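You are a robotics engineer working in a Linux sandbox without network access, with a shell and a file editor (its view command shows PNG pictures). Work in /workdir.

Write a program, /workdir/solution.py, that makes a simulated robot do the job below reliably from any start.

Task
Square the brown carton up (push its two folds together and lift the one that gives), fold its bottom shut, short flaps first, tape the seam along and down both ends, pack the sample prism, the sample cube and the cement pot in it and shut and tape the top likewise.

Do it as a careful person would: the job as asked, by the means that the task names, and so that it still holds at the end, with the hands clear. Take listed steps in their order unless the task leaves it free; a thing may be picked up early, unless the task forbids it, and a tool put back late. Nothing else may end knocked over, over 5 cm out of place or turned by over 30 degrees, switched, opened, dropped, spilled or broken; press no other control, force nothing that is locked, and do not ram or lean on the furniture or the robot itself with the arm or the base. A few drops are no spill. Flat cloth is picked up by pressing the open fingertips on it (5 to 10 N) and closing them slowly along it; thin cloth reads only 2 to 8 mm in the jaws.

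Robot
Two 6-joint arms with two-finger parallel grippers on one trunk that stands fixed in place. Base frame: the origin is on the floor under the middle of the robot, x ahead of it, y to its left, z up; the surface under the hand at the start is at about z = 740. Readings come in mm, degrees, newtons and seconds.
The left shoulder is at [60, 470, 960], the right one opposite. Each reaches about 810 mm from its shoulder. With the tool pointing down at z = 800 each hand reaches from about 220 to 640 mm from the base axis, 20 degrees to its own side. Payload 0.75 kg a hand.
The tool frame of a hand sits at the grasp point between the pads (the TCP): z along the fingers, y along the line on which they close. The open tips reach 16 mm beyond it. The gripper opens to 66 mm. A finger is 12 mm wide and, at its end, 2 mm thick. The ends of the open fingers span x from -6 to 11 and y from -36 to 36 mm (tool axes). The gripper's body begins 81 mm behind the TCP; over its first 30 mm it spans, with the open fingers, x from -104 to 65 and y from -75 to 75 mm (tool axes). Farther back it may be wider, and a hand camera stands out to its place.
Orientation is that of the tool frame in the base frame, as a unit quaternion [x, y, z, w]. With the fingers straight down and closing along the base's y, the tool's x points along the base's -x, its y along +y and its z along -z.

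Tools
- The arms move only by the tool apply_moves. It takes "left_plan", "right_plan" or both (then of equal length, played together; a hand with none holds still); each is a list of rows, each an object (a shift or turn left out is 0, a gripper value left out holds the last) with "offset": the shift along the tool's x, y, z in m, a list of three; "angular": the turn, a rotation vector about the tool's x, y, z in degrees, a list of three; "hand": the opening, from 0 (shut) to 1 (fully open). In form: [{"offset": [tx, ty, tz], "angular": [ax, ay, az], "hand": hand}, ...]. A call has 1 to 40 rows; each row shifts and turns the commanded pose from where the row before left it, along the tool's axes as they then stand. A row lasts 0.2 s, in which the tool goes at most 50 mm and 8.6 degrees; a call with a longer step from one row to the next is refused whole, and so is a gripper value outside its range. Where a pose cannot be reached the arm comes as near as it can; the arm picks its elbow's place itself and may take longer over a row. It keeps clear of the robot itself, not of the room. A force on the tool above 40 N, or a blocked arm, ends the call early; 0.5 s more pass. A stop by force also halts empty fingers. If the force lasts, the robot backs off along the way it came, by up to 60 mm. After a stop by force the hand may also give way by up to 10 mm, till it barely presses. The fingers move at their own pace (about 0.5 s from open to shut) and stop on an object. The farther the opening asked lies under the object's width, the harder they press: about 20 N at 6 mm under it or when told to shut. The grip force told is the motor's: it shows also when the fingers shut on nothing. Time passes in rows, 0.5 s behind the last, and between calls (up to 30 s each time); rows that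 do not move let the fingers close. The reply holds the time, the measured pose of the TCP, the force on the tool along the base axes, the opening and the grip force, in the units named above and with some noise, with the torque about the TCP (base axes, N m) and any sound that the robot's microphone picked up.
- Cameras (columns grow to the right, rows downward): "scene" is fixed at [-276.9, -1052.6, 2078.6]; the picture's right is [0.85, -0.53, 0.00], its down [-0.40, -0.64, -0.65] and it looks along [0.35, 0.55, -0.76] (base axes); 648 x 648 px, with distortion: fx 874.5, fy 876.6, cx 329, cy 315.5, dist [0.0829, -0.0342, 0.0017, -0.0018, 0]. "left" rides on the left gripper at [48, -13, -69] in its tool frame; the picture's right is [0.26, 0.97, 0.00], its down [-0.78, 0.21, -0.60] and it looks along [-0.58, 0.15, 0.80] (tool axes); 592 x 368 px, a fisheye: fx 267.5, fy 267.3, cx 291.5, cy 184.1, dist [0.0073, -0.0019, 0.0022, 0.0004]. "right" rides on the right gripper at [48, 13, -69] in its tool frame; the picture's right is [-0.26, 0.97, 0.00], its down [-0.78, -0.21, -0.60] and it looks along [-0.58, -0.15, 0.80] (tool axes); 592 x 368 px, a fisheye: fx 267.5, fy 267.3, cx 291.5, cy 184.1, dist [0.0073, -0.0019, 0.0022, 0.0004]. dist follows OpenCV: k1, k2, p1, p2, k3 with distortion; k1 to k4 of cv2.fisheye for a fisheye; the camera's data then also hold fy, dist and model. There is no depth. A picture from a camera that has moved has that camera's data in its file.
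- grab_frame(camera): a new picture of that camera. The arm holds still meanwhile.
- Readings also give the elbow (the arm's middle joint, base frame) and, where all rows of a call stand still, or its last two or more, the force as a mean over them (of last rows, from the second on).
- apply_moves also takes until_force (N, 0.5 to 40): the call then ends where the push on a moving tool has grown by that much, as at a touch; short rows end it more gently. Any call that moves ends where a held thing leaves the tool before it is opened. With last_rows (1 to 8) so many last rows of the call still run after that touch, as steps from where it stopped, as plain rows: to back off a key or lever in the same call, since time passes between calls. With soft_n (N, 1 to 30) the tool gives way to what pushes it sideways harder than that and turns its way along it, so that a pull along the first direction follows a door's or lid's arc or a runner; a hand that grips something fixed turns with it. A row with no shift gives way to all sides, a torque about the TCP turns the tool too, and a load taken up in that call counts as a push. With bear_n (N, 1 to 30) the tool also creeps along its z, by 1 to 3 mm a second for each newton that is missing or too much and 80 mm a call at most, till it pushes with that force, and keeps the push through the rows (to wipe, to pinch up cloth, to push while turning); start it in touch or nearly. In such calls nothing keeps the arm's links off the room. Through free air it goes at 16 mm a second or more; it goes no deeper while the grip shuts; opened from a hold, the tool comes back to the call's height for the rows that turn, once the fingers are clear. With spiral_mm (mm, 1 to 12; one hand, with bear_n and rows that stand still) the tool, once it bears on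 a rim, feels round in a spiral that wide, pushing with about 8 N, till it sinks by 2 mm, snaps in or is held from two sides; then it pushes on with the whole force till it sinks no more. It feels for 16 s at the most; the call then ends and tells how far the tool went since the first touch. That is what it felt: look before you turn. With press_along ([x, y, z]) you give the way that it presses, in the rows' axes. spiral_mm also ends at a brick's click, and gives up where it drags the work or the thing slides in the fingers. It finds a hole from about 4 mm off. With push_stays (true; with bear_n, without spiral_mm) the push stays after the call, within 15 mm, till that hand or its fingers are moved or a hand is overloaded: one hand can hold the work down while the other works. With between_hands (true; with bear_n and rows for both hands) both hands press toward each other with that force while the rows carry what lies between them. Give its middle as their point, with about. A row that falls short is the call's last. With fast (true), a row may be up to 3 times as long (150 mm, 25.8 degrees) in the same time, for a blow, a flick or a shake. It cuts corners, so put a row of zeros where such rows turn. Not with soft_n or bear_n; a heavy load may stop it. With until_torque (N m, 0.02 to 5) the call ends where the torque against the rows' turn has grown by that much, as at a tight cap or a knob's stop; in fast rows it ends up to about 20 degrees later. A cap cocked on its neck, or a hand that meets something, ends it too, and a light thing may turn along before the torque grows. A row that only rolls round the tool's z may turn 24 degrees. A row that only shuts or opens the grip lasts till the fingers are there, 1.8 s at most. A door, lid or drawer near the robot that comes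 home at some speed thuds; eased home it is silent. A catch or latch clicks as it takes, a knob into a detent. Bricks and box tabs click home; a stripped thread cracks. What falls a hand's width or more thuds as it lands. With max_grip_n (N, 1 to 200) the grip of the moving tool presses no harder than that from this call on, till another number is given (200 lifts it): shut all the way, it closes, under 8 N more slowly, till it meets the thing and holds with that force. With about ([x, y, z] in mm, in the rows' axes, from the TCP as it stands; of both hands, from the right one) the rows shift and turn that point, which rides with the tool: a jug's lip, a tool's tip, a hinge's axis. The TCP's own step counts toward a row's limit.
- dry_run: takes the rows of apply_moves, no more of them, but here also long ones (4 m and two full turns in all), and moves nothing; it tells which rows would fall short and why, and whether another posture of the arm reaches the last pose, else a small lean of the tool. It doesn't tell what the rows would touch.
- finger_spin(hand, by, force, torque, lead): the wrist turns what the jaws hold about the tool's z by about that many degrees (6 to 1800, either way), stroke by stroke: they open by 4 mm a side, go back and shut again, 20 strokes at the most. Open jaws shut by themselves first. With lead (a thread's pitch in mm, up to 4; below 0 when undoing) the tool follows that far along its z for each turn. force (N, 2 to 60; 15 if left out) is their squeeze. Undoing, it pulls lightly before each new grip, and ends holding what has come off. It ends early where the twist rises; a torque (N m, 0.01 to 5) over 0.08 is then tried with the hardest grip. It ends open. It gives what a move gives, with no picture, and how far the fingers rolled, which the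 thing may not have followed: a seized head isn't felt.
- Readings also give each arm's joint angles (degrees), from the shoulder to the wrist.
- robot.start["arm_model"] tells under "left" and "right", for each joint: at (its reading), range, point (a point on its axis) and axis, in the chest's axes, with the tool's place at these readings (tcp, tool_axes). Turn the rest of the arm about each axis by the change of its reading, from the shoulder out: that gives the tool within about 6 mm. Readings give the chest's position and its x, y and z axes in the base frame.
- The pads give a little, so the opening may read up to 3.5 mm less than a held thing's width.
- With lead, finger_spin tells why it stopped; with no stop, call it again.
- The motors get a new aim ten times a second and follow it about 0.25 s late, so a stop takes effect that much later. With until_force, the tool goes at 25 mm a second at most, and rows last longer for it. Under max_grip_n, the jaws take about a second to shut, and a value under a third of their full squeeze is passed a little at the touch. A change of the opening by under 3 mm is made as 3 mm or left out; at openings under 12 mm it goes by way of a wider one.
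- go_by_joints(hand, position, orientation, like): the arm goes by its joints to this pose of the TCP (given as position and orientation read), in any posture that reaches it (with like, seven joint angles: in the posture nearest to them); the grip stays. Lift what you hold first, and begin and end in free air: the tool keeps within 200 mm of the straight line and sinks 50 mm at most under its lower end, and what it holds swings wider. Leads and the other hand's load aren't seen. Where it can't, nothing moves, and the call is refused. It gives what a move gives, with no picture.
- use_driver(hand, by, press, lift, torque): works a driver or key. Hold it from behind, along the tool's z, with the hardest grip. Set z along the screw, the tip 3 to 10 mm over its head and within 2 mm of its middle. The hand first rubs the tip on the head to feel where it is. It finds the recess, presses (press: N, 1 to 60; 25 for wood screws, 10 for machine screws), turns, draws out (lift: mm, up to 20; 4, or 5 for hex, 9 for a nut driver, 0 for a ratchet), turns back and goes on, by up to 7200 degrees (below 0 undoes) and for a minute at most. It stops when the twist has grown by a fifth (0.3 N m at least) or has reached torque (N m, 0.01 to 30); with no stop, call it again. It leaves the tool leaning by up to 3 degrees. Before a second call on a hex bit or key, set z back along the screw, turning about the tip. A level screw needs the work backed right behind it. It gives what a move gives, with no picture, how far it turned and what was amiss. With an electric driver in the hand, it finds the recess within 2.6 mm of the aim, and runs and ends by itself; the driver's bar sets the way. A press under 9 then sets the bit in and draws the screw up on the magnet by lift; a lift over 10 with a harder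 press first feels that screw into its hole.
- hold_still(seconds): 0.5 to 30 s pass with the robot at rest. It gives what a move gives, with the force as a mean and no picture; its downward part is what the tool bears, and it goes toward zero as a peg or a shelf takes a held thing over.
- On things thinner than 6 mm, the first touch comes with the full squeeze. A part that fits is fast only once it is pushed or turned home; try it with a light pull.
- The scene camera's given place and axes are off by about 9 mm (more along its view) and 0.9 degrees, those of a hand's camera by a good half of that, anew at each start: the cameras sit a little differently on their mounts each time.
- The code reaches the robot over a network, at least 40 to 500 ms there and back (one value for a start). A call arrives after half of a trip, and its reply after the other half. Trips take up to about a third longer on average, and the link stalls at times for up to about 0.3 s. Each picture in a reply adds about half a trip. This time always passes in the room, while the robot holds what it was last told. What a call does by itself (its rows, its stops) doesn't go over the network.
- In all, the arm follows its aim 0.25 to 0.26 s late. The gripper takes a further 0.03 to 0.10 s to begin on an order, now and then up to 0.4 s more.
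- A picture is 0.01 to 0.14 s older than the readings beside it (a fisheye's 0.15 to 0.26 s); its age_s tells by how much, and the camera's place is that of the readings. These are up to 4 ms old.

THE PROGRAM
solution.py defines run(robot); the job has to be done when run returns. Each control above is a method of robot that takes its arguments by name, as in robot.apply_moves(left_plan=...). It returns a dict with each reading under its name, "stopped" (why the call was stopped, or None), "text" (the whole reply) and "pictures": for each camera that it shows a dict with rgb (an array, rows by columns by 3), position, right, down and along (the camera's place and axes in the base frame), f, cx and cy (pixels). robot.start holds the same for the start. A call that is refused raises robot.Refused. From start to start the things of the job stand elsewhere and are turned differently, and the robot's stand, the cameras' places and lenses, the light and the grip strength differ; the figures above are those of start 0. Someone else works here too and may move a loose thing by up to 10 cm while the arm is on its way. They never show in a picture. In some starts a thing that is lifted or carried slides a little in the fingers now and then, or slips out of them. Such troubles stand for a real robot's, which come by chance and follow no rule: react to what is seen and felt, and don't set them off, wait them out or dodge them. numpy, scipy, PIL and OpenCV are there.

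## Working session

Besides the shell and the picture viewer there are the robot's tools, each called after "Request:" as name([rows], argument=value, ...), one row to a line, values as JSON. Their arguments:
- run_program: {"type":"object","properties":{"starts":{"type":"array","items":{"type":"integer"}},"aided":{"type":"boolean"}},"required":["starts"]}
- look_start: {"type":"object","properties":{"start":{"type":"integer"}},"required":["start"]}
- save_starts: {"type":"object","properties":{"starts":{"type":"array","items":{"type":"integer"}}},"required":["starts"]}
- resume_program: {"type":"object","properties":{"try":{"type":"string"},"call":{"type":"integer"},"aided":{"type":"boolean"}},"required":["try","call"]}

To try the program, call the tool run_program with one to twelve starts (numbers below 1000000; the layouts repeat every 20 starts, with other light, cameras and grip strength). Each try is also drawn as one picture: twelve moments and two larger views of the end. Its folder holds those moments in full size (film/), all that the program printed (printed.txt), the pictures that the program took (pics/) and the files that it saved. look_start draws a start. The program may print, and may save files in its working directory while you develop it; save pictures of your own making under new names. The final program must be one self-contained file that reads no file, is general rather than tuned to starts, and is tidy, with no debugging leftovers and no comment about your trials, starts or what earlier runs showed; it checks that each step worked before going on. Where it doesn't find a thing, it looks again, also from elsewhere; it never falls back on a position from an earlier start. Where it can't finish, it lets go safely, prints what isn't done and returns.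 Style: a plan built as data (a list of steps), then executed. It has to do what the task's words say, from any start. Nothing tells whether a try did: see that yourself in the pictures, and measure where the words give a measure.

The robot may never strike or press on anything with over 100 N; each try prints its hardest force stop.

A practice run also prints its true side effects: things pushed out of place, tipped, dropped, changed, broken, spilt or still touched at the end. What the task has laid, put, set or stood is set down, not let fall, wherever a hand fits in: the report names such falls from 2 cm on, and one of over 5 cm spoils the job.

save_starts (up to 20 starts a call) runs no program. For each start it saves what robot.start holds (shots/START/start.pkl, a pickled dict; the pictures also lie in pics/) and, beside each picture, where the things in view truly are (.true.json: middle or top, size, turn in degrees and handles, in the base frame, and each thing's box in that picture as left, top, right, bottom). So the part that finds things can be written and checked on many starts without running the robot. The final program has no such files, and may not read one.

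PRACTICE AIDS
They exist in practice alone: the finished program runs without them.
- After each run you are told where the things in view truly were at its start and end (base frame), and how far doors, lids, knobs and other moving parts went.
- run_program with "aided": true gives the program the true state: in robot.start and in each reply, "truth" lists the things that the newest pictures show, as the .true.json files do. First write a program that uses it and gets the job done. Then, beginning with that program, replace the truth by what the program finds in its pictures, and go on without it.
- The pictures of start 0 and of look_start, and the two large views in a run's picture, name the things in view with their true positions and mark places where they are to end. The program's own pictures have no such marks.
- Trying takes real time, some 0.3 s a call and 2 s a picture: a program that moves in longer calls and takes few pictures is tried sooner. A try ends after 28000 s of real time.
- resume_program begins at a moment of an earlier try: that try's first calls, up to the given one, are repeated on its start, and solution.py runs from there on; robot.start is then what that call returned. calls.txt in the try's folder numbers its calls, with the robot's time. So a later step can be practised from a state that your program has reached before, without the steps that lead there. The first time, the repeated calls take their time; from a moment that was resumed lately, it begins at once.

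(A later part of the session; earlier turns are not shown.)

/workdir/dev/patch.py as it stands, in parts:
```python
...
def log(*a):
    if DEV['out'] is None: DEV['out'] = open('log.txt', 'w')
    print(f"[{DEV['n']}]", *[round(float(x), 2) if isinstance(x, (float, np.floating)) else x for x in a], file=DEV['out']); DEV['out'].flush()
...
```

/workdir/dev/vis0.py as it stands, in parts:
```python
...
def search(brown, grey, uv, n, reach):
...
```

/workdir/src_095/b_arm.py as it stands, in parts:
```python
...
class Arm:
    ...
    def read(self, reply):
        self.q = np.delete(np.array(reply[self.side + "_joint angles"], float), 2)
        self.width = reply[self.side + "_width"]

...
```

```bash
cd /workdir && cat src/e_job.py; sed -n 1,110p src/d_things.py
```

```text
# ------------------------------------------------------------------------------ what is known

GOODS_PLANE = TopView((190, 760), (-200, 440), 3)
# Where the cameras look for the goods and for the gun, and from above where.
GOODS_OUTLOOKS = (((320, 20), (300, 50)), ((310, 230), (290, 240)), ((530, 240), (480, 260)),
                  ((560, 50), (470, 120)), ((430, 140), (390, 170)))
GUN_OUTLOOKS = (((450, -560), (400, -500)), ((450, -620), (400, -700)))
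FALLEN_GUN_OUTLOOKS = (((260, -470), (400, -560)), ((340, -330), (350, -480)))


class Job(Rig):
    """The rig with what is known of the things."""

    def __init__(self, robot):
        super().__init__(robot)
        self.left, self.right = self.arms.values()
        self.unknown = {}                               # regions in which things may stand unseen
        self.edges = None                               # the table's least x and greatest y
        self.carton = None
        self.places = {}                                # of the goods on the table
        self.packed = {}                                # of the goods in the carton, in its base's frame
        self.gun = self.gun_home = None                 # where the gun lies, and where it lay at first
        self.holds = {}                                 # of held things, in the tool frame
        self.seat = None                                # how the held gun sits between the pads
        self.turning = None                             # the other stance that the carton may have while it is turned
        self.pressing = False                           # whether the left hand holds the long flaps shut

    def obstacles(self):
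        boxes = {**super().obstacles(), **self.unknown}
        boxes.update({good.name: good.solid.bounds(self.places[good.name]) for good in GOODS if good.name in self.places})
        if self.carton:
            boxes["carton"] = self.carton.bounds
        if self.gun is not None:
            boxes["gun"] = GUN.bounds(self.gun)
        return boxes

    def forget_hold(self, side):
        arm = self.arms[side]
        arm.load, arm.contact, arm.cargo = (0.0, NONE), FINGERTIP, np.zeros((0, 4))
        del self.holds[side]

    def spot(self, stance):
        """The base pose at which both arms can work on the carton in a stance."""
        x = np.clip(self.edges[0] + 85, 332, 345)
        if stance == "lying":
            gun, half = GUN.bounds(self.gun_home)
            return level(x, np.clip(gun[1, 3] + np.abs(gun[1, :3]) @ half + 355, -140, -70), TABLE, -90)
        return level(x, -130, TABLE, -90) if stance == "bottom up" else level(x - 3, -80, TABLE, -90)

    def tour(self, side, outlooks, attempt, height=1065):
        """Pictures of the table from above; each further attempt looks from other places."""
        aside = 70 * min(attempt, 1) * heading(100 + 130 * attempt)
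        if attempt:
            self.go_home(side)
        views = [self.look("scene")]
        for target, wish in outlooks:
            try:
                views.append(self.look_at(side, vec(*target, TABLE), vec(*wish, height) + aside))
            except Trouble:
                continue
        return views

    def find_goods(self, goods):
        for good in goods:
            self.places.pop(good.name, None)
        self.unknown["low"] = (pose((500, 0, TABLE)), vec(500, 900, 60))
        for attempt in range(3):
            views = self.tour("left", GOODS_OUTLOOKS, attempt)
            self.edges = self.edges or find_table_edges(views)
            for good in goods:
                others = [(other, self.places[other.name]) for other in GOODS if other.name in self.places]
                if good.name not in self.places and (place := find_good(views, good, GOODS_PLANE, others)) is not None:
                    self.places[good.name] = place
                    truth_place(good.name, place)  #dev
            missing = [good.name for good in goods if good.name not in self.places]
            if not missing:
                del self.unknown["low"]
                return
        raise Trouble(f"the {' and the '.join(missing)} cannot be found")

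    def find_gun(self):
        self.grip("right", 1)
        fallen = self.gun_home is not None
        for attempt in range(3):
            views = self.tour("right", GUN_OUTLOOKS + FALLEN_GUN_OUTLOOKS * fallen, attempt, 1065 + 45 * fallen)
            place = find_gun(views, fallen)
            if place is not None:
                self.gun = place
                truth_place('blue tape gun', place)  #dev
                return
        raise Trouble("the tape gun cannot be found")

    def measure_carton(self, *hands, guesses=None):
        """Measures the carton with the scene camera and the cameras of hands, as they stand; gives the pictures."""
        views = [self.look(camera) for camera in ("scene",) + hands]
        best, rating, share = None, 0, 0
        for reach in (18, 130):
            for guess in guesses or [self.carton]:
                carton, found = guess.fitted(views, reach)
                truth_carton(carton, found, reach, hands)  #dev
                expected = not guesses and gap(carton.frame, guess.frame)[0] < 8
                found = found._replace(share=found.share + 0.1 * expected)
                if found.count > 25 and merit(found, 0.58) > 1.05 * rating:
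                    best, rating, share = carton, merit(found, 0.58), found.share
            if share > 0.78:
                break
        if best is None:
            raise Trouble("the carton is not to be seen as expected")
        self.carton = best
        return views

    def look_round_carton(self, sides=SIDES, guesses=None):
        """Measures the carton from well above its ends."""
        centre = (guesses or [self.carton])[0].frame[:3, 3]
        for attempt in range(2):
            for side in sides:
                self.face(side, centre, centre + (60 * attempt, -(230 - 70 * attempt) * SIGN[side], 300))
            try:
                return self.measure_carton(*sides, guesses=guesses)
            except Trouble:
                if attempt:
                    raise

    def approach(self, poses, opening=0, wrist_up=False):
        """Takes hands to poses(carton), and measures the carton from there until it stays as expected."""
        for _ in range(3):
            before, targets = self.carton.frame, poses(self.carton)
            for side, T in targets.items():
                if opening is not None and abs(self.arms[side].width / 66 - opening) > 0.1:
                    self.grip(side, opening)
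                self.travel(side, T, wrist_up)
            try:
                self.measure_carton(*targets)
            except Trouble:
                self.look_round_carton(tuple(targets))
                continue
            distance, angle = gap(before, self.carton.frame)
            if distance < 15 and angle < 6:
                return
        raise Trouble("the carton does not stay in its place")

    def carton_centred(self, slack=1.0):
        distance, angle = gap(self.carton.base, self.spot(self.carton.stance))
        return distance < 27 * slack and angle < 10 * slack

    def approach_at_spot(self, poses, opening=0):
        self.approach(poses, opening)
        if not self.carton_centred(1.5):
            raise Trouble("the carton has been moved off its spot")


def calibrate(job):
    """Finds the flat carton, and by many looks at it the errors of arms and cameras."""
    job.unknown["beyond"] = (pose((650, 0, 870)), vec(200, 900, 140))
    for side, arm in job.arms.items():
        job.swing(side, np.maximum(arm.q - (0, 12, 0, 0, 0, 0), LIMITS[:, 0] + 5))
    job.go_home()
    views = [job.look("scene")]
    for side in SIDES:
        views.append(job.look_at(side, vec(380, -180 - 60 * SIGN[side], TABLE), vec(300, -180 - 150 * SIGN[side], 1180)))
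        job.go_home(side)
    sheet = find_sheet(views[:1] * 2 + views)
    far = apply(sheet, grid((-120, 290), (142,), (0,)))[:, 0].max()
    job.unknown = {"beyond": (pose((far + 300, -250, 870)), vec(300, 350, 140)), "low": (pose((500, 0, TABLE)), vec(500, 900, 60))}
    calibration = Calibration(job, sheet)
    for view in views:
        calibration.add(calibration.update(view))
    for side in SIDES:
        sights = 0
        for q in itertools.islice(calibration.postures(side), 18):
            try:
                job.travel(side, q)
            except Trouble:
                continue
            sights += calibration.add(job.look(side))
            if sights == 10:
                break
        job.go_home(side)
        if sights < 6:
            raise Trouble(f"the {side} camera has too few sights of the carton")
    calibration.add(job.look("scene"))
    agreement = calibration.agreement()  #dev
    kept = calibration.weed()
    log('agreement', agreement.min(), agreement.mean(), len(agreement), 'errors', job.left.errors, job.right.errors, calibration.x[36:])  #dev
    if not (kept[0] and kept[-1] and kept.mean() > 0.85):
        raise Trouble("the sights of the carton disagree")
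    job.carton, job.margin = Carton(calibration.sheet), 18.0
    truth_carton(job.carton)  #dev


def survey(job):
    job.find_goods(GOODS)
    job.go_home("left")
    job.find_gun()
    job.gun_home = job.gun
    job.go_home("right")


# -------------------------------------------------------------------------------------- things

# The carton's frame sits in its middle: x toward the right wall, y toward the far wall, z along
# the tube. Walls and flaps are listed near, right, far, left.
HALF_LONG, HALF_WIDE, BOARD, FLAP = 120.0, 85.0, 3.5, 86.2
HINGES = vec(55.5, 52, 55.5, 52)
FLAT = 2.2                                              # the angle between the walls of the flat carton
SQUARE = 88.0                                           # that angle as shut flaps hold it
NEAR, RIGHT, FAR, LEFT = range(4)
OPEN, SHUT = np.zeros(4), np.full(4, 90.0)


def carton_shape(shear, upper=OPEN, lower=OPEN):
    wide = HALF_WIDE * heading(shear)
    corners = np.array([-HALF_LONG * X - wide, HALF_LONG * X - wide, HALF_LONG * X + wide, -HALF_LONG * X + wide])
    sides = np.roll(corners, -1, 0) - corners
    inward = np.cross(Z, unit(sides))
    walls = pose(corners + sides / 2 - inward * BOARD / 2, np.stack([unit(sides), inward, np.tile(Z, (4, 1))], -1))
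    frames, halves = [walls], [np.column_stack([norm(sides) / 2, [BOARD / 2] * 4, HINGES])]
    for end, angles in ((1, upper), (-1, lower)):
        frames.append(walls @ pose(end * HINGES[:, None] * Z, spin(0, -end * angles)) @ pose(end * FLAP / 2 * Z))
        halves.append(np.column_stack([norm(sides) / 2 - 2.5, [BOARD / 2] * 4, [FLAP / 2] * 4]))
    return Solid(np.vstack(frames), np.vstack(halves), ["brown"] * 12)


def nudged(T, x):
    """A level pose moved by x[0], x[1] on the table and turned by x[2] about its own origin."""
    return pose(T[:3, 3] + (x[0], x[1], 0), spin(2, x[2]) @ T[:3, :3])


def table_moves(T, reach, step, turn, turn_step):
    """Rigid moves of a thing at T over the table."""
    x = grid(span(reach, step), span(reach, step), span(turn, turn_step))
    return pose(T[:3, 3] + x * (1, 1, 0), spin(2, x[:, 2])) @ pose(-T[:3, 3])


class Carton(namedtuple("Carton", "base stance shear upper lower", defaults=("lying", FLAT, OPEN, OPEN))):
    """The carton: `base` is on the table under its middle or, as it lies, under its lowest wall's."""

    @property
    def frame(self):
        if self.stance == "lying":
            return self.base @ pose((HALF_WIDE * cosd(self.shear), 0, BOARD + HALF_WIDE * sind(self.shear)), spin(0, 90))
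        return self.base @ pose({"bottom up": 141.5, "upright": 58.0}[self.stance] * Z)

    @property
    def along(self):
        return self.base[:3, 0]

    @property
    def solid(self):
        return carton_shape(self.shear, self.upper, self.lower).at(self.frame)

    @property
    def bounds(self):
        return carton_shape(self.shear, self.upper, self.lower).bounds(self.frame)

    def varied(self, x):
        return self._replace(base=nudged(self.base, x), shear=self.shear + x[3], upper=self.upper + x[4:])

    def fitted(self, views, reach):
        """The carton as the pictures show it within `reach` of here, and the fit."""
        carton = self
        for far, turn in ((reach, 30), (18, 6))[reach <= 18:]:
            moves = table_moves(carton.frame, far, far / 9, turn, turn / 4)
            carton = carton._replace(base=moves[sweep(views, carton.solid, moves, far / 9)] @ carton.base)
        tube = self.shear != FLAT
        free = np.r_[1, 1, 1, tube and self.upper[NEAR] != 90 and self.lower[NEAR] != 90, tube & (self.upper != 90)]
        found = fit(views, lambda x: carton.varied(x * free).solid, (8, 8, 4, 6, 3, 3, 3, 3), slack=2)
        return carton.varied(found.x * free), found

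    def flap_frame(self, flap, angle):
        """On an upper flap's hinge: x along it, z along the flap, y the way in which it folds."""
        return self.solid.frames[flap] @ pose(HINGES[flap] * Z, spin(0, -angle))

    def shows_open(self, views, gun):
        """Whether the pictures show brown where a long flap that is taken for shut would stick out if it were not."""
        body = self.solid if gun is None else self.solid + GUN.at(gun)
        body.halves += 4
        for flap, angle in itertools.product((NEAR, FAR), range(5, 80, 10)):
            points, shares = apply(self.flap_frame(flap, angle), grid(span(110, 10), (0,), range(15, 85, 7))), []
            for view in views:
                eye = view.T[:3, 3]
                uv = view.project(points[view.sees(points) & np.isinf(body.cast(eye, unit(points - eye))[0])])
                if len(uv) > 7:
                    shares.append(np.mean((view.sample("brown", uv) > 0.075) & (view.sample("light", uv) > 0.15)))
            log('   raised?', flap, angle, np.round(shares, 2))  #dev
            if shares and min(shares) > 0.8:
                return True
        return False


def find_sheet(views):
    """Roughly where the flat carton lies."""
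    plane = TopView((0, 800), (-700, 400), 6)
    brown = plane.votes(views, "brown", TABLE + 5, 0.075)
    score, x, y, yaw = plane.peaks(range(-180, 0, 3), lambda yaw: plane.respond(
        brown, yaw, 300, lambda u, v: contrast(rectangle(u, v, 205, 142), rectangle(u, v, 235, 172))))[0]
    log('sheet score', score)  #dev
    if score < 0.25:
        raise Trouble("the flat carton is not to be seen")
    return level(x, y, TABLE, yaw) @ pose(-HALF_WIDE * X)


# A good's frame stands on the table under its middle; the hand closes along its y.
Good = namedtuple("Good", "name half weight solid")
PRISM = Good("sample prism", vec(80, 20, 20), 5.5, block((0, 0, 20), (80, 20, 20), "grey"))
CUBE = Good("sample cube", vec(25, 25, 25), 2.7, block((0, 0, 25), (25, 25, 25), "grey"))
POT = Good("cement pot", vec(27, 27, 23), 1.0, drum((0, 0, 43), 26.2, 2.9, "red") + drum((0, 0, 19), 25.5, 19, "", 4))
GOODS = (POT, PRISM, CUBE)
```

```bash
cd /workdir && cat dev/patch.py | head -90; grep -h -A0 "sample prism" runs/102_start32/log.txt 2>/dev/null | tail -5; ls runs/102_start32
```

```text
# ---- development only
import pickle, traceback, time as _time
np.set_printoptions(precision=2, suppress=True, linewidth=220)
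DEV = dict(n=0, truth={}, states=[], views=[], calls=[], out=None, clock=0)
def log(*a):
    if DEV['out'] is None: DEV['out'] = open('log.txt', 'w')
    print(f"[{DEV['n']}]", *[round(float(x), 2) if isinstance(x, (float, np.floating)) else x for x in a], file=DEV['out']); DEV['out'].flush()
def take_truth(reply):
    for t in reply.get('truth') or []: DEV['truth'][t['name'].replace('brown carton ', '')] = dict(t, time=DEV['n'])
def record(rig, control, r):
    DEV['n'] += 1; take_truth(r); DEV['clock'] = r.get('clock', DEV['clock'])
    extra = {k: str(v)[:130] for k, v in r.items() if k not in ('text', 'truth', 'pictures', 'clock', 'taken', 'arm_model', 'stops so far') and not k.startswith(('left_', 'right_', 'chest', 'stopped in')) and 'allow a turn' not in k and v is not None}
    if extra: log('  !', extra)
    DEV['last'] = {k: v for k, v in r.items() if k not in ('pictures', 'truth')} if 'left_width' in r else DEV.get('last')
def keep_view(rig, view):
    view.n = DEV['n']
    DEV['views'].append({k: v for k, v in vars(view).items() if k not in ('rgb', 'tints')} | dict(truth=dict(DEV['truth']), step=DEV.get('step'), tools={s: a.tool() for s, a in rig.arms.items()}))
def true(name):
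    t = DEV['truth'].get(name)
    return t and dict(t, age=DEV['n'] - t['time'])
def brief(name):
    t = true(name)
    return t and ' '.join(f'{k[:4]} {t[k]}' for k in ('centre', 'yaw', 'tilt', 'now') if k in t) + (f" OLD{t['age']}" if t['age'] else '')
def flaps(end):
    return [(lambda t: t and (str(int(t['now'])) + '?' * bool(t['age'])))(true(f'{w} {end} flap')) for w in ('front', 'right', 'back', 'left')]
def truth_place(name, place, found=None):
    log('  seen', name, place[:2, 3], yaw_of(place), found and (found.count, round(found.share, 2)), '| true', brief(name))
def truth_hold(job, good):
    T = job.left.tool() @ job.holds['left'][1]; log('  held', good.name, apply(T, good.half[2] * Z), 'width', job.left.width, '| true', brief(good.name))
def truth_carton(c, found=None, reach=None, hands=''):
    near = c.solid.frames[0 if c.stance != 'upright' else 2, :3, 3]; w = true('right wall')
    log('  carton', c.stance, c.base[:2, 3], yaw_of(c.base), 'shear', c.shear, np.round(c.upper).astype(int), found and (reach, ''.join(h[0] for h in hands), found.count, round(found.share, 2)), 'front wall', np.round(near), '| true', brief('brown carton'), w and w['now'], *flaps('top' if c.stance == 'upright' else 'bottom'))
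def state_of(job):
    keep = {k: v for k, v in vars(job).items() if k not in ('robot', 'arms', 'left', 'right')}
    return dict(job=dict(keep, carton=job.carton and tuple(job.carton), turning=job.turning and tuple(job.turning), holds={s: (getattr(g, 'name', g), H) for s, (g, H) in job.holds.items()}), arms={s: dict(vars(a)) for s, a in job.arms.items()}, n=DEV['n'], truth=DEV['truth'])
def restore(job, st):
    vars(job).update(st['job']); job.carton = job.carton and Carton(*job.carton); job.turning = job.turning and Carton(*job.turning); job.holds = {s: ({x.name: x for x in GOODS}.get(g, g), H) for s, (g, H) in job.holds.items()}; DEV['n'] = st['n']; DEV['truth'] = st['truth']
    if np.shape(job.seat) == (4, 4): job.seat = SEAT
    for s, a in job.arms.items(): vars(a).update(st['arms'][s])
    if job.carton: job.margin = 18.0
def mark(job, name):
    DEV['states'].append((name, DEV['n'], pickle.dumps(state_of(job))))
def skip_step(job, number, step):
    DEV['job'] = job
    if 'RESUME' in globals() and not DEV.get('resumed'):
        if step.name != RESUME[0]: return True
        DEV['resumed'] = True; restore(job, pickle.loads(RESUME[2]))
        if globals().get('UPSET'): regroup(job)
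    if DEV.get('stopped'): return True
    DEV['step'] = step.name; mark(job, step.name); log('=====', step.name, 'clock', int(DEV['clock']), 'cpu', int(_time.process_time()))
    if step.name == globals().get('UNTIL'): DEV['stopped'] = True; return True
_run = run
def run(robot):
    take_truth(robot.start)
    try: _run(robot)
    except Exception:
        log(traceback.format_exc()); print(traceback.format_exc()[-400:])
    if 'job' in DEV: mark(DEV['job'], 'end')
    log('end clock', int(DEV['clock']), 'cpu', int(_time.process_time()))
    pickle.dump({k: DEV[k] for k in ('states', 'views')}, open('dev.pkl', 'wb'))
def true_hold(job, T=None, g=None):
    """gun in the right tool, from the truth"""
    g = g or true('blue tape gun'); T = job.right.tool() if T is None else T; c = apply(inv(T), g['centre']); h = apply(inv(T), g['handles'][0])
    d = c - h; gx = unit(d - Y * (d @ Y)); R = np.column_stack([gx, Y, np.cross(gx, Y)]) @ rot(Z, np.degrees(np.arcsin(d @ Y / 94.5) - np.arcsin(17 / 94.5)))
    return pose(c - R @ vec(0, 0, 29), R)
def hold_text(H):
    return f"pivot {atand(H[0, 0], H[2, 0]):.1f} inplane {np.degrees(np.arcsin(H[1, 0])):.1f} twist {np.degrees(np.arcsin(H[1, 2])):.1f} grip {apply(inv(H), PINCH_POINT)} roller {apply(H, ROLLER)}"
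def truth_gun(job, found=None):
    log('  hold', hold_text(job.holds['right'][1]), found and (found.count, round(found.share, 2)), 'w', job.right.width, *(['| true', hold_text(true_hold(job)), true('blue tape gun')['age']] if true('blue tape gun') else []))
def truth_roller(job, w):
    G = job.right.tool() @ job.holds['right'][1]; p = apply(inv(job.carton.frame) @ G, ROLLER); H = job.holds['right'][1]
    t = true('blue tape gun'); c = true('inside top'); C = level(*c['centre'][:2], job.carton.frame[2, 3], (c['yaw'] + 180) % 180 - 180) if c else job.carton.frame
    q = t and apply(inv(C) @ job.right.tool() @ true_hold(job), ROLLER)
    log('  roll', tuple(round(float(x), 1) if x % 1 else int(x) for x in w), f'sw {job.seat[0]:.1f}/{atand(true_hold(job)[0, 0], true_hold(job)[2, 0]):.1f} rk {job.seat[1]:.1f}' if t else '', 'at', np.round(p), 'pitch', round(atand(G[2, 0], -G[:3, 0] @ job.carton.along)), 'true', t and np.round(q), job.heard, brief('brown carton'), *flaps('top' if job.carton.stance == 'upright' else 'bottom')[::2])
[712]   seen sample prism [430.27 188.84] 98.07 (66, 0.87) | true cent [433.0, 188.0, 760.0] yaw 98.0 tilt 0
[716]   seen sample prism [432.69 169.85] 96.19 (49, 0.57) | true cent [433.0, 188.0, 760.0] yaw 98.0 tilt 0
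[721]   held sample prism [430.28 189.46 836.96] width 39.8 | true cent [432.0, 188.0, 836.0] yaw 98.0 tilt 0
--
[742]   seen sample prism [375.87 -54.19] 88.71 None | true cent [385.0, -56.0, 767.0] yaw 90.0 tilt 0
calls.txt
dev.pkl
film
film.png
log.txt
pics
printed.txt
solution.py
```

```bash
cd /workdir && cat > tmp/berth.py <<'E'
import glob,re,numpy as np
rows={}
for f in sorted(glob.glob('runs/09[2-9]_*/log.txt')+glob.glob('runs/10*_*/log.txt')):
    L=open(f).read().splitlines(); cart=None; step=None; out={}
    for i,l in enumerate(L):
        if '=====' in l: step=l
        m=re.search(r'carton upright.*true cent \[([-\d., ]+)\] yaw ([-\d.]+)',l)
        if m: cart=(np.array(eval(m.group(1))),float(m.group(2)))
        m=re.search(r'seen (sample prism|sample cube|cement pot) .* None \| true cent \[([-\d., ]+)\]( yaw ([-\d.]+))?',l)
        if m and step and 'pack' in step and cart is not None and i+1<len(L) and 'shown' in L[i+1]:
            p=np.array(eval(m.group(2))); c,yaw=cart
            yaw=(yaw+90+90)%180-90-90
            a=np.array([np.cos(np.radians(yaw)),np.sin(np.radians(yaw))]); b=np.array([-a[1],a[0]])
            d=p[:2]-c[:2]
            acr=d@b; acr+= 87 if acr<-30 and m.group(1)=='sample prism' else 0
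            out[m.group(1)]=(round(d@a),round(d@b))
    rest=[re.findall(r"\] ([\d?]+) ([\d?]+) ([\d?]+) ([\d?]+) cent",l) for l in L if 'fold 152' in l]
    mx=rest[-1] if rest else None
    if out: print(f[5:-8],out.values(),mx)
E
python3 tmp/berth.py
```

```text
092_start0 dict_values([(-17, -25), (22, -90), (-36, -85)]) [('0', '135', '0', '113')]
092_start1 dict_values([(-26, -41), (21, -92), (-40, -89)]) []
092_start10 dict_values([(-27, -38), (19, -94), (-43, -89)]) [('0', '157', '0', '103')]
092_start2 dict_values([(-22, -35), (22, -93), (-38, -89)]) [('0', '157', '0', '104')]
092_start7 dict_values([(-27, -39), (20, -93), (-38, -91)]) [('0', '156', '0', '105')]
092_start8 dict_values([(-25, -37), (20, -94), (-40, -89)]) [('0', '157', '0', '102')]
093_start11 dict_values([(-28, -39), (15, -92), (-42, -88)]) [('0', '157', '0', '104')]
093_start13 dict_values([(-19, -36), (24, -92), (-36, -91)]) [('0', '157', '0', '103')]
093_start14 dict_values([(-24, -38), (21, -95), (-37, -93)]) [('0', '156', '0', '102')]
093_start15 dict_values([(-29, -35), (13, -96), (-43, -93)]) [('0', '156', '0', '105')]
093_start16 dict_values([(-19, -36), (23, -93), (-38, -92)]) [('0', '135', '0', '113')]
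093_start17 dict_values([(-26, -39), (21, -93), (-38, -89)]) [('0', '157', '0', '105')]
102_start23 dict_values([(-25, -33), (16, -91), (-40, -88)]) [('0', '157', '0', '102')]
102_start26 dict_values([(-25, -37), (23, -93), (-39, -91)]) [('0', '157', '0', '102')]
102_start28 dict_values([(-22, -38), (20, -92), (-38, -91)]) [('0', '157', '0', '105')]
102_start29 dict_values([(-24, -37), (21, -95), (-38, -93)]) [('0', '157', '0', '108')]
102_start32 dict_values([(-17, -34), (28, -93), (-37, -90)]) []
102_start38 dict_values([(-20, -29), (21, -91), (-35, -89)]) [('0', '156', '0', '105')]
102_start39 dict_values([(-19, -33), (24, -90), (-36, -87)]) [('0', '157', '0', '106')]
```

```bash
cd /workdir && sed -n 1,448p src/b_arm.py
```

```text
# ---------------------------------------------------------------------------------------- arms

SIDES = ("left", "right")
SIGN = {"left": -1, "right": 1}
UPPER_ARM, UPPER_BEND, FOREARM, HAND = 305.9, 11.25, 300.0, 199.7
REACH = 594.0                                           # of the wrist, from the shoulder
LIMITS = np.array([[-175, 175], [-104, 70], [2, 178], [-175, 175], [-105, 126], [-175, 175]], float)
HOME = vec(0, -20, 90, 0, 100, 0)
STIFFNESS = np.radians([60, 240, 200, 60, 125, 22])     # N m a degree
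SAG = vec(0, 0.18, 0.11, 0.68, 0.26, 2.0)               # degrees a N m of the arm's own weight
FRICTION = vec(0.12, 0.12, 0.15, 0.13, 0.14, 0.18)      # degrees
LOADED_FRICTION = vec(0, 0.097, 0.056, 0, 0.25, 0)      # degrees a N m
# Spread of an arm's errors: six joint zeros, its stand's pose, its camera's pose.
ERROR_SPREAD = vec(2, 2, 2, 5, 2, 2, 4, 4, 4, 0.5, 0.5, 0.5, 6, 4, 6, 0.5, 0.5, 0.5)
FINGERTIP = vec(2.5, 0, 16)
# Balls (x, y, z, radius) that cover a finger, from its pad outward, and the rest of the hand.
FINGER_BALLS = np.array([(3, 2, 12, 7), (4, 5, 1, 9), (7, 9, -12, 12), (10, 14, -29, 16), (12, 22, -52, 21),
                         (-7, 8, -27, 13), (-12, 13, -50, 19)], float)
HAND_BALLS = np.array([(0, 52, -102, 25), (0, -52, -102, 25), (0, 0, -108, 32), (-80, 0, -102, 28),
                       (-45, 0, -125, 26), (48, 0, -88, 24), (0, 0, -152, 38), (0, 0, -200, 38)], float)
PLATFORM_FRONT, PLATFORM_TOP = 172.0, 848.0             # of the slab that the arms stand on
PLATFORM = (pose((PLATFORM_FRONT - 290, 0, PLATFORM_TOP - 130)), vec(300, 640, 140))
TABLE_TOP = (pose((500, 0, TABLE - 200)), vec(1000, 1500, 200))


def shoulder(side):
    return vec(60, -470 * SIGN[side], 960)


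def chain(side, q):
    """Tool pose, elbow, wrist and joint axes for joint angles (one set or rows of them)."""
    s = SIGN[side]
    waist = spin(2, s * q[..., 0])
    fore = waist @ spin(1, q[..., 1] + q[..., 2])
    rolled = fore @ spin(2, s * q[..., 3])
    tool = rolled @ spin(1, q[..., 4]) @ spin(2, s * q[..., 5])
    elbow = shoulder(side) + UPPER_ARM * (waist @ spin(1, q[..., 1] + UPPER_BEND))[..., 2]
    wrist = elbow + FOREARM * fore[..., 2]
    axes = [s * waist[..., 2], waist[..., 1], waist[..., 1], s * fore[..., 2], rolled[..., 1], s * tool[..., 2]]
    return pose(wrist + HAND * tool[..., 2], tool), elbow, wrist, np.stack(axes, -2)


def forward(side, q):
    return chain(side, q)[0]


def inverse(side, T, wrist_up):
    """Joint angles for tool poses, with the wrist bent down or up; NaN where out of reach."""
    s, k = SIGN[side], -1 if wrist_up else 1
    w = T[..., :3, 3] - HAND * T[..., :3, 2] - shoulder(side)
    d = np.where((norm(w) > 60) & (norm(w) < UPPER_ARM + FOREARM - 1), norm(w), np.nan)
    waist, line = atand(w[..., 1], w[..., 0]), atand(norm(w[..., :2]), w[..., 2])
    upper = line - np.degrees(np.arccos((UPPER_ARM ** 2 + d * d - FOREARM ** 2) / (2 * UPPER_ARM * d)))
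    fore = line + np.degrees(np.arccos((FOREARM ** 2 + d * d - UPPER_ARM ** 2) / (2 * FOREARM * d)))
    M = np.swapaxes(spin(2, waist) @ spin(1, fore), -1, -2) @ T[..., :3, :3]
    return np.stack([s * waist, upper - UPPER_BEND, fore - upper + UPPER_BEND,
                     s * atand(k * M[..., 1, 2], k * M[..., 0, 2]),
                     k * np.degrees(np.arccos(np.clip(M[..., 2, 2], -1, 1))),
                     s * atand(k * M[..., 2, 1], -k * M[..., 2, 0])], -1)


def joint_margin(q):
    return np.nan_to_num(np.minimum(q - LIMITS[:, 0], LIMITS[:, 1] - q), nan=-1).min(-1)


def easy(q):
    """Whether postures are clear of the joints' ends and of the straight wrist."""
    return (joint_margin(q) > 3) & (np.abs(q[..., 4]) > 15)


def pointing(place, toward, down, roll=0, at=FINGERTIP):
    """The tool pose that points along a heading, dips by `down` and has its point `at` on `place`."""
    z = unit(toward) * cosd(down) - Z * sind(down)
    y = unit(np.cross(Z, toward))
    R = np.column_stack([np.cross(y, z), y, z]) @ spin(2, roll)
    return pose(place - R @ at, R)


class Arm:
    """One arm: its measured errors, how it sags and yields, and what it was last told."""

    def __init__(self, side, reply):
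        self.side = side
        self.set_errors(np.zeros(18))
        self.read(reply)
        self.contact = FINGERTIP                        # where pushes act, in the tool frame
        self.load = (0.0, NONE)                         # a held thing's weight and centre
        self.cargo = np.zeros((0, 4))                   # balls that cover a held thing
        self.let_be()

    def set_errors(self, errors):
        self.errors = errors
        self.stand = pose(shoulder(self.side)) @ small(errors[6:12]) @ pose(-shoulder(self.side))
        s = SIGN[self.side]
        along = unit((-0.577, -0.1535 * s, 0.802))
        down = unit(np.cross(along, (-0.257 * s, 0.966, 0)))
        self.mount = small(errors[12:]) @ pose((48, 12.7 * s, -70), np.column_stack([np.cross(down, along), down, along]))

    def read(self, reply):
        self.q = np.delete(np.array(reply[self.side + "_joint angles"], float), 2)
        self.width = reply[self.side + "_width"]

    def let_be(self):
        """Takes the joints as they stand for the aim."""
        self.aim, self.push, self.way = self.q.copy(), NONE, np.zeros(6)
        self.sent = self.unrubbed = self.aim + self.lead(self.aim, NONE, self.way)

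    def tool(self, q=None):
        """The true tool pose at joint readings (the present ones if none are given)."""
        return self.stand @ forward(self.side, (self.q if q is None else q) + self.errors[:6])

    @property
    def goal(self):
        return self.tool(self.aim)

    @property
    def tip(self):
        return apply(self.tool(), self.contact)

    def joints(self, T, wrist_up=False):
        return inverse(self.side, inv(self.stand) @ T, wrist_up) - self.errors[:6]

    def nearest_joints(self, T, near):
        both = near + wrap(np.array([self.joints(T, up) for up in (False, True)]) - near)
        q = both[np.argmin(np.abs(both - near).sum(1))]
        if joint_margin(q) < 0.5 or np.abs(q - near).max() > 35:
            raise Trouble(f"the {self.side} arm cannot reach {np.round(T[:3, 3])}")
        return q

    def stretch(self, T):
        return norm(T[:3, 3] - HAND * T[:3, 2] - apply(self.stand, shoulder(self.side)))

    def within_reach(self, pose_at, lean=0):
        """pose_at(angle) for the least angle, from `lean` on, that brings the wrist within reach."""
        for angle in np.arange(lean, lean + 60, 0.5):
            if self.stretch(pose_at(angle)) < REACH:
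                return pose_at(angle)
        raise Trouble(f"the {self.side} arm cannot reach that far")

    def lead(self, q, push, way):
        """How far the command must lie beyond joint angles q to hold them and to push as asked."""
        T, elbow, wrist, axes = chain(self.side, q)
        pivots = np.array([shoulder(self.side)] * 2 + [elbow] + [wrist] * 3)

        def lever(point):
            return np.cross(axes, point - pivots) / 1000

        weight = -7.55 * lever(apply(T, (-10, 0, -112)))[:, 2] - 7.36 * lever((elbow + wrist) / 2)[:, 2] * (np.arange(6) < 3)
        torque = lever(apply(T, self.contact)) @ push + lever(apply(T, self.load[1]))[:, 2] * self.load[0]
        return torque / STIFFNESS - weight * SAG + 0.85 * way * (FRICTION + LOADED_FRICTION * np.abs(weight - torque))

    def set_aim(self, q, push=NONE):
        unrubbed = q + self.lead(q, push, 0)
        self.way = np.clip(self.way + np.clip((unrubbed - self.unrubbed) / 0.3, -0.7, 0.7), -1, 1)
        self.aim, self.push, self.unrubbed, self.sent = q, push, unrubbed, q + self.lead(q, push, self.way)

    def row(self, q, push, opening):
        """Advances the aim and gives the row of apply_moves that does so."""
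        before = forward(self.side, self.sent)
        self.set_aim(q, push)
        step = inv(before) @ forward(self.side, self.sent)
        row = {"offset": (step[:3, 3] / 1000).tolist(), "angular": rotvec(step).tolist()}
        return row if opening is None else dict(row, hand=float(opening))

    def compliance(self, direction):
        """Millimetres that the contact point yields for each newton along a direction."""
        give = self.lead(self.aim, direction, 0) - self.lead(self.aim, NONE, 0)
        return (apply(self.tool(self.aim + give), self.contact) - apply(self.goal, self.contact)) @ direction

    def finger_balls(self):
        half = FINGER_BALLS + (0, self.width / 2, 0, 0)
        return np.vstack([half, half * (1, -1, 1, 1)])

    def balls(self, q, cargo=True):
        """Centres and radii of balls that cover fingers, hand, held thing and forearm at joints q."""
        local = np.vstack([self.finger_balls()] + [self.cargo] * cargo + [HAND_BALLS])
        T, elbow, wrist, _ = chain(self.side, q + self.errors[:6])
        forearm = np.stack([wrist + t * (elbow - wrist) for t in (0.2, 0.4, 0.6, 0.8, 1)], -2)
        centres = np.concatenate([apply(T, local[:, :3]), forearm], -2)
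        return apply(self.stand, centres), np.r_[local[:, 3], [36] * 5]

    def bulk(self, cargo):
        """Balls (x, y, z, radius) that cover the whole arm as it stands, the fingers first."""
        _, elbow, wrist, _ = chain(self.side, self.q + self.errors[:6])
        centres = np.vstack([np.linspace(shoulder(self.side), elbow, 7), np.linspace(elbow, wrist, 7)[1:3]])
        upper = np.column_stack([apply(self.stand, centres), (65, 60, 55, 55, 55, 65, 65, 55, 45)])
        return np.vstack([np.column_stack(self.balls(self.q, cargo)), upper])


class Rig:
    """Moves both arms, takes pictures and keeps free travel clear of the known things."""

    def __init__(self, robot):
        self.robot = robot
        self.arms = {side: Arm(side, robot.start) for side in SIDES}
        self.scene_shift = np.eye(4)
        self.gains = {}
        self.heard = []
        self.margin = 45.0                              # the room that travel keeps; less once the arms' errors are known

    def obstacles(self):
        """Boxes to keep clear of, by name: each a pose and half sizes."""
        return {"platform": PLATFORM, "table": TABLE_TOP}

    def call(self, control, **arguments):
        try:
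            reply = getattr(self.robot, control)(**arguments)
        except self.robot.Refused as refusal:
            log('refused', control, refusal)  #dev
            raise Trouble(f"{control} was refused: {refusal}") from refusal
        record(self, control, reply)  #dev
        if "left_width" in reply:
            for arm in self.arms.values():
                arm.read(reply)
        self.heard += str(reply.get("heard") or "").replace(",", " ").split()
        return reply

    def play(self, paths, openings=None, **options):
        """Runs rows of (joint angles, push) for one arm or both."""
        count = max(map(len, paths.values()))
        for first in range(0, count, 40):
            plans = {side + "_plan": [self.arms[side].row(*path[min(i, len(path) - 1)], (openings or {}).get(side))
                                      for i in range(first, min(count, first + 40))] for side, path in paths.items()}
            try:
                reply = self.call("apply_moves", **plans, **options)
                fault = reply["stopped"] or next((f"{key}: {reply[key]}" for key in reply if "out of reach" in key), None)
            except Trouble as refusal:
                fault = str(refusal)
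            if fault:
                for side in paths:
                    self.relax(side)
                self.renew_pushes()
                raise Trouble(fault.split(";")[0])

    def relax(self, side):
        """Commands the arm to stay where it is, so that its command is known again."""
        self.arms[side].let_be()
        try:
            self.swing(side, self.arms[side].aim)
        except Trouble:
            self.arms[side].let_be()

    def command(self, side):
        """Sends an arm by its joints to its aim."""
        sent = self.arms[side].sent
        T = forward(side, sent)
        return self.call("go_by_joints", hand=side, position=T[:3, 3].tolist(), like=np.insert(sent, 2, 0).tolist(),
                         orientation=Rotation.from_matrix(T[:3, :3]).as_quat().tolist())

    def renew_pushes(self):
        """A stop of one arm also ends the other's push; this brings it back."""
        for side, arm in self.arms.items():
            if arm.push.any():
                log('  renew', side, arm.tip, arm.push, DEV['last'][side + '_force'])  #dev
                with suppress(Trouble):
                    self.command(side)
                log('  renewed', side, arm.tip, DEV['last'][side + '_force'])  #dev

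    def swing(self, side, q):
        arm = self.arms[side]
        before = dict(vars(arm))
        arm.set_aim(q)
        try:
            reply = self.command(side)
        except Trouble:
            vars(arm).update(before)
            raise
        if reply["stopped"] or np.abs(arm.q - q).max() > 12:
            arm.let_be()
            self.renew_pushes()
            raise Trouble(reply["stopped"] or f"the {side} arm took another posture")

    def move(self, speed=25, turn=5, rest=1, opening=None, **targets):
        """Straight moves through waypoints, each a pose or (pose, push); speeds are for one row."""
        legs = {side: [w if isinstance(w, tuple) else (w, NONE) for w in (way if isinstance(way, list) else [way])]
                for side, way in targets.items()}
        paths = {side: [(self.arms[side].aim, self.arms[side].push)] for side in legs}
        for k in range(max(map(len, legs.values()))):
            starts = {side: (self.arms[side].tool(path[-1][0]), path[-1][1]) for side, path in paths.items()}
            ends = {side: way[min(k, len(way) - 1)] for side, way in legs.items()}
            rows = 1
            for side in legs:
                distance, angle = gap(starts[side][0], ends[side][0])
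                strain = norm(ends[side][1] - starts[side][1])
                rows = max(rows, int(np.ceil(max((distance + strain) / speed, (distance + 7 * strain) / 36, angle / turn))))
            for side, path in paths.items():
                (A, f), (B, g) = starts[side], ends[side]
                for t in np.arange(1, rows + 1) / rows:
                    path.append((self.arms[side].nearest_joints(blend(A, B, t), path[-1][0]), f + t * (g - f)))
        self.play({side: path[1:] + path[-1:] * rest for side, path in paths.items()}, dict.fromkeys(legs, opening))

    def shift(self, side, *steps, speed=20):
        """Moves a hand by one shift after another."""
        T = self.arms[side].goal
        self.move(speed=speed, **{side: [shifted(T, by) for by in np.cumsum(steps, 0)]})

    def settle(self, side, T, push=NONE, axes=(1, 1, 1)):
        """Brings a hand in free air onto a pose by its readings; gives the trim that this took."""
        trim = NONE
        for _ in range(4):
            self.move(speed=8, rest=2, **{side: (shifted(T, trim), push)})
            miss = (T[:3, 3] - self.arms[side].tool()[:3, 3]) * axes
            if norm(miss) < 0.8 or norm(miss) > 12:
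                break
            trim = trim + 0.8 * miss
        return trim

    def feel(self, side, T, push=NONE):
        """Lowers a hand in small steps onto what it should meet at pose T; gives by how much higher it meets it."""
        arm, lags = self.arms[side], []
        for above in range(10, -11, -2):
            self.move(speed=12, rest=2, **{side: (shifted(T, above * Z), push)})
            lags.append(arm.tool()[2, 3] - arm.goal[2, 3])
            if lags[-1] - min(lags) > 3:
                break
        log('  feel', side, np.round(lags, 1), arm.tool()[2, 3] - T[2, 3])  #dev
        return arm.tool()[2, 3] - T[2, 3]

    def grip(self, side, opening, force=200):
        arm = self.arms[side]
        self.play({side: [(arm.aim, arm.push)] * (6 if force < 200 else 3)}, {side: opening}, max_grip_n=force)
        return arm.width

    def rooms(self, side, q, ignore=()):
        """The distances of the arm at joints q (rows of them) from the other arm and from each obstacle."""
        centres, radii = self.arms[side].balls(q)
        other = self.arms[SIDES[side == "left"]]
        there, sizes = other.balls(other.q)
        rooms = [(norm(centres[..., None, :] - there) - sizes).min(-1) - 10]
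        rooms += [box_distance(*box, centres) for name, box in self.obstacles().items() if name not in ignore]
        return np.nan_to_num(np.stack(rooms, -1) - radii[:, None], nan=-1e3).min(-2)

    def clearance(self, side, q, ignore=()):
        return self.rooms(side, q, ignore).min(-1)

    def route(self, side, q):
        """Joint waypoints to q that keep clear of everything, the plainest first."""
        start = self.arms[side].aim
        need = np.minimum(self.margin, self.rooms(side, np.array([start, q])).min(0) - 3)

        def raised(p, by):
            return np.maximum(p - (0, by, 0, 0, 0, 0), LIMITS[:, 0] + 5)

        lifts = (15, 30, 45)
        options = [[]] + [[raised(p, by)] for by in lifts for p in (start, q)]
        options += [[raised(start, by), raised(q, by)] for by in lifts]
        options += [[raised(start, a), HOME, raised(q, b)] for a in (0, 30) for b in (0, 30)]
        rated = []
        for vias in options:
            stops = [start] + vias + [q]
            rooms = self.rooms(side, np.vstack([np.linspace(a, b, 30) for a, b in zip(stops, stops[1:])])).min(0)
            if (rooms >= need).all():
                yield stops[1:]
            rated.append(((rooms - np.minimum(0, need - 12)).min(), stops[1:]))
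        room, stops = max(rated, key=lambda r: r[0])
        if room > 0:
            yield stops

    def travel(self, side, goal, wrist_up=False):
        """Takes an arm through free air to joint angles or to a tool pose."""
        arm = self.arms[side]
        q = arm.joints(goal, wrist_up) if goal.ndim == 2 else goal
        if joint_margin(q) < 0.5:
            raise Trouble(f"the {side} arm cannot reach {np.round(goal[:3, 3]) if goal.ndim == 2 else 'that posture'}")
        fault = Trouble(f"no free way for the {side} arm")
        for attempt in range(3):
            stops = next(itertools.islice(self.route(side, q), attempt, None), None)
            if stops is None:
                break
            try:
                for stop in stops:
                    (self.carry if len(arm.cargo) else self.stride)(side, stop)
                return
            except Trouble as trouble:
                fault = trouble
                if len(arm.cargo):
                    break
        raise fault

    def stride(self, side, q):
        start = self.arms[side].aim
        parts = int(np.ceil((np.abs(q - start) / vec(50, 40, 40, 100, 70, 180)).max() + 1e-6))
        for stop in np.linspace(start, q, parts + 1)[1:]:
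            self.swing(side, stop)

    def carry(self, side, q):
        """Like stride, but in slow rows, for a hand that holds something."""
        start = self.arms[side].aim
        poses = forward(side, np.linspace(start, q, 21))
        distance, angle = gap(poses[:-1], poses[1:])
        rows = int(np.ceil(max(distance.max() * 20 / 25, angle.max() * 20 / 5, np.abs(q - start).max() / 8, 1)))
        self.play({side: [(p, NONE) for p in np.linspace(start, q, rows + 1)[1:]] + [(q, NONE)]})

    def go_home(self, *sides):
        for side in sides or SIDES:
            self.travel(side, HOME)

    def look(self, camera, cargo=True):
        """A new picture, with the camera's true pose and the parts of the robot that may hide things."""
        if camera in SIDES:
            self.call("hold_still", seconds=0.5)
        view = View(self.call("grab_frame", camera=camera)["pictures"][camera])
        hiding = [arm.bulk(cargo) for arm in self.arms.values()]
        if camera in SIDES:
            arm = self.arms[camera]
            view.q, view.T = arm.q, arm.tool() @ arm.mount
            hiding[SIDES.index(camera)] = hiding[SIDES.index(camera)][:2 * len(FINGER_BALLS) + len(arm.cargo) * cargo]
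        else:
            view.given, view.T = view.T, view.T @ self.scene_shift
        view.camera, view.hiding = camera, np.vstack(hiding)
        if camera not in self.gains:
            self.gains[camera] = view.table_gains()
        view.gains = self.gains[camera]
        keep_view(self, view)  #dev
        return view

    def viewpoints(self, side, target, places, room=30):
        """Joint angles, and for each its place's number, that put the hand's camera at places, facing a target."""
        arm = self.arms[side]
        along = unit(target - places)
        right = unit(np.cross(along, Z + 0.01 * X))
        R = np.stack([right, np.cross(along, right), along], -1)[:, None] @ spin(2, np.arange(0, 360, 20)) @ spin(0, -14)
        tools = pose(places[:, None], R).reshape(-1, 4, 4) @ inv(arm.mount)
        q = np.vstack([arm.joints(tools, up) for up in (False, True)])
        index = np.tile(np.repeat(np.arange(len(places)), R.shape[1]), 2)
        fine = easy(q) & (joint_margin(q) > 8) & (q[:, 1] > -62) & (q[:, 2] > 58) & (q[:, 2] < 148)
        q, index = q[fine], index[fine]
        fine = self.clearance(side, q) > room
        return q[fine], index[fine]

    def face(self, side, target, wish):
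        """Turns a hand's camera to a target, from the free place nearest to the one wished."""
        places = wish + grid(span(120, 60), span(120, 60), (-30, 0, 40, 90))
        q, index = self.viewpoints(side, target, places)
        cost = norm(places[index] - wish) + np.abs(q - self.arms[side].aim) @ vec(0.3, 0.3, 0.3, 0.5, 0.5, 0.2)
        for k in np.argsort(cost)[:3]:
            try:
                return self.travel(side, q[k])
            except Trouble:
                if len(self.arms[side].cargo):
                    raise
        raise Trouble(f"the {side} hand finds no place to look from")

    def look_at(self, side, target, wish):
        self.face(side, target, wish)
        return self.look(side)
```

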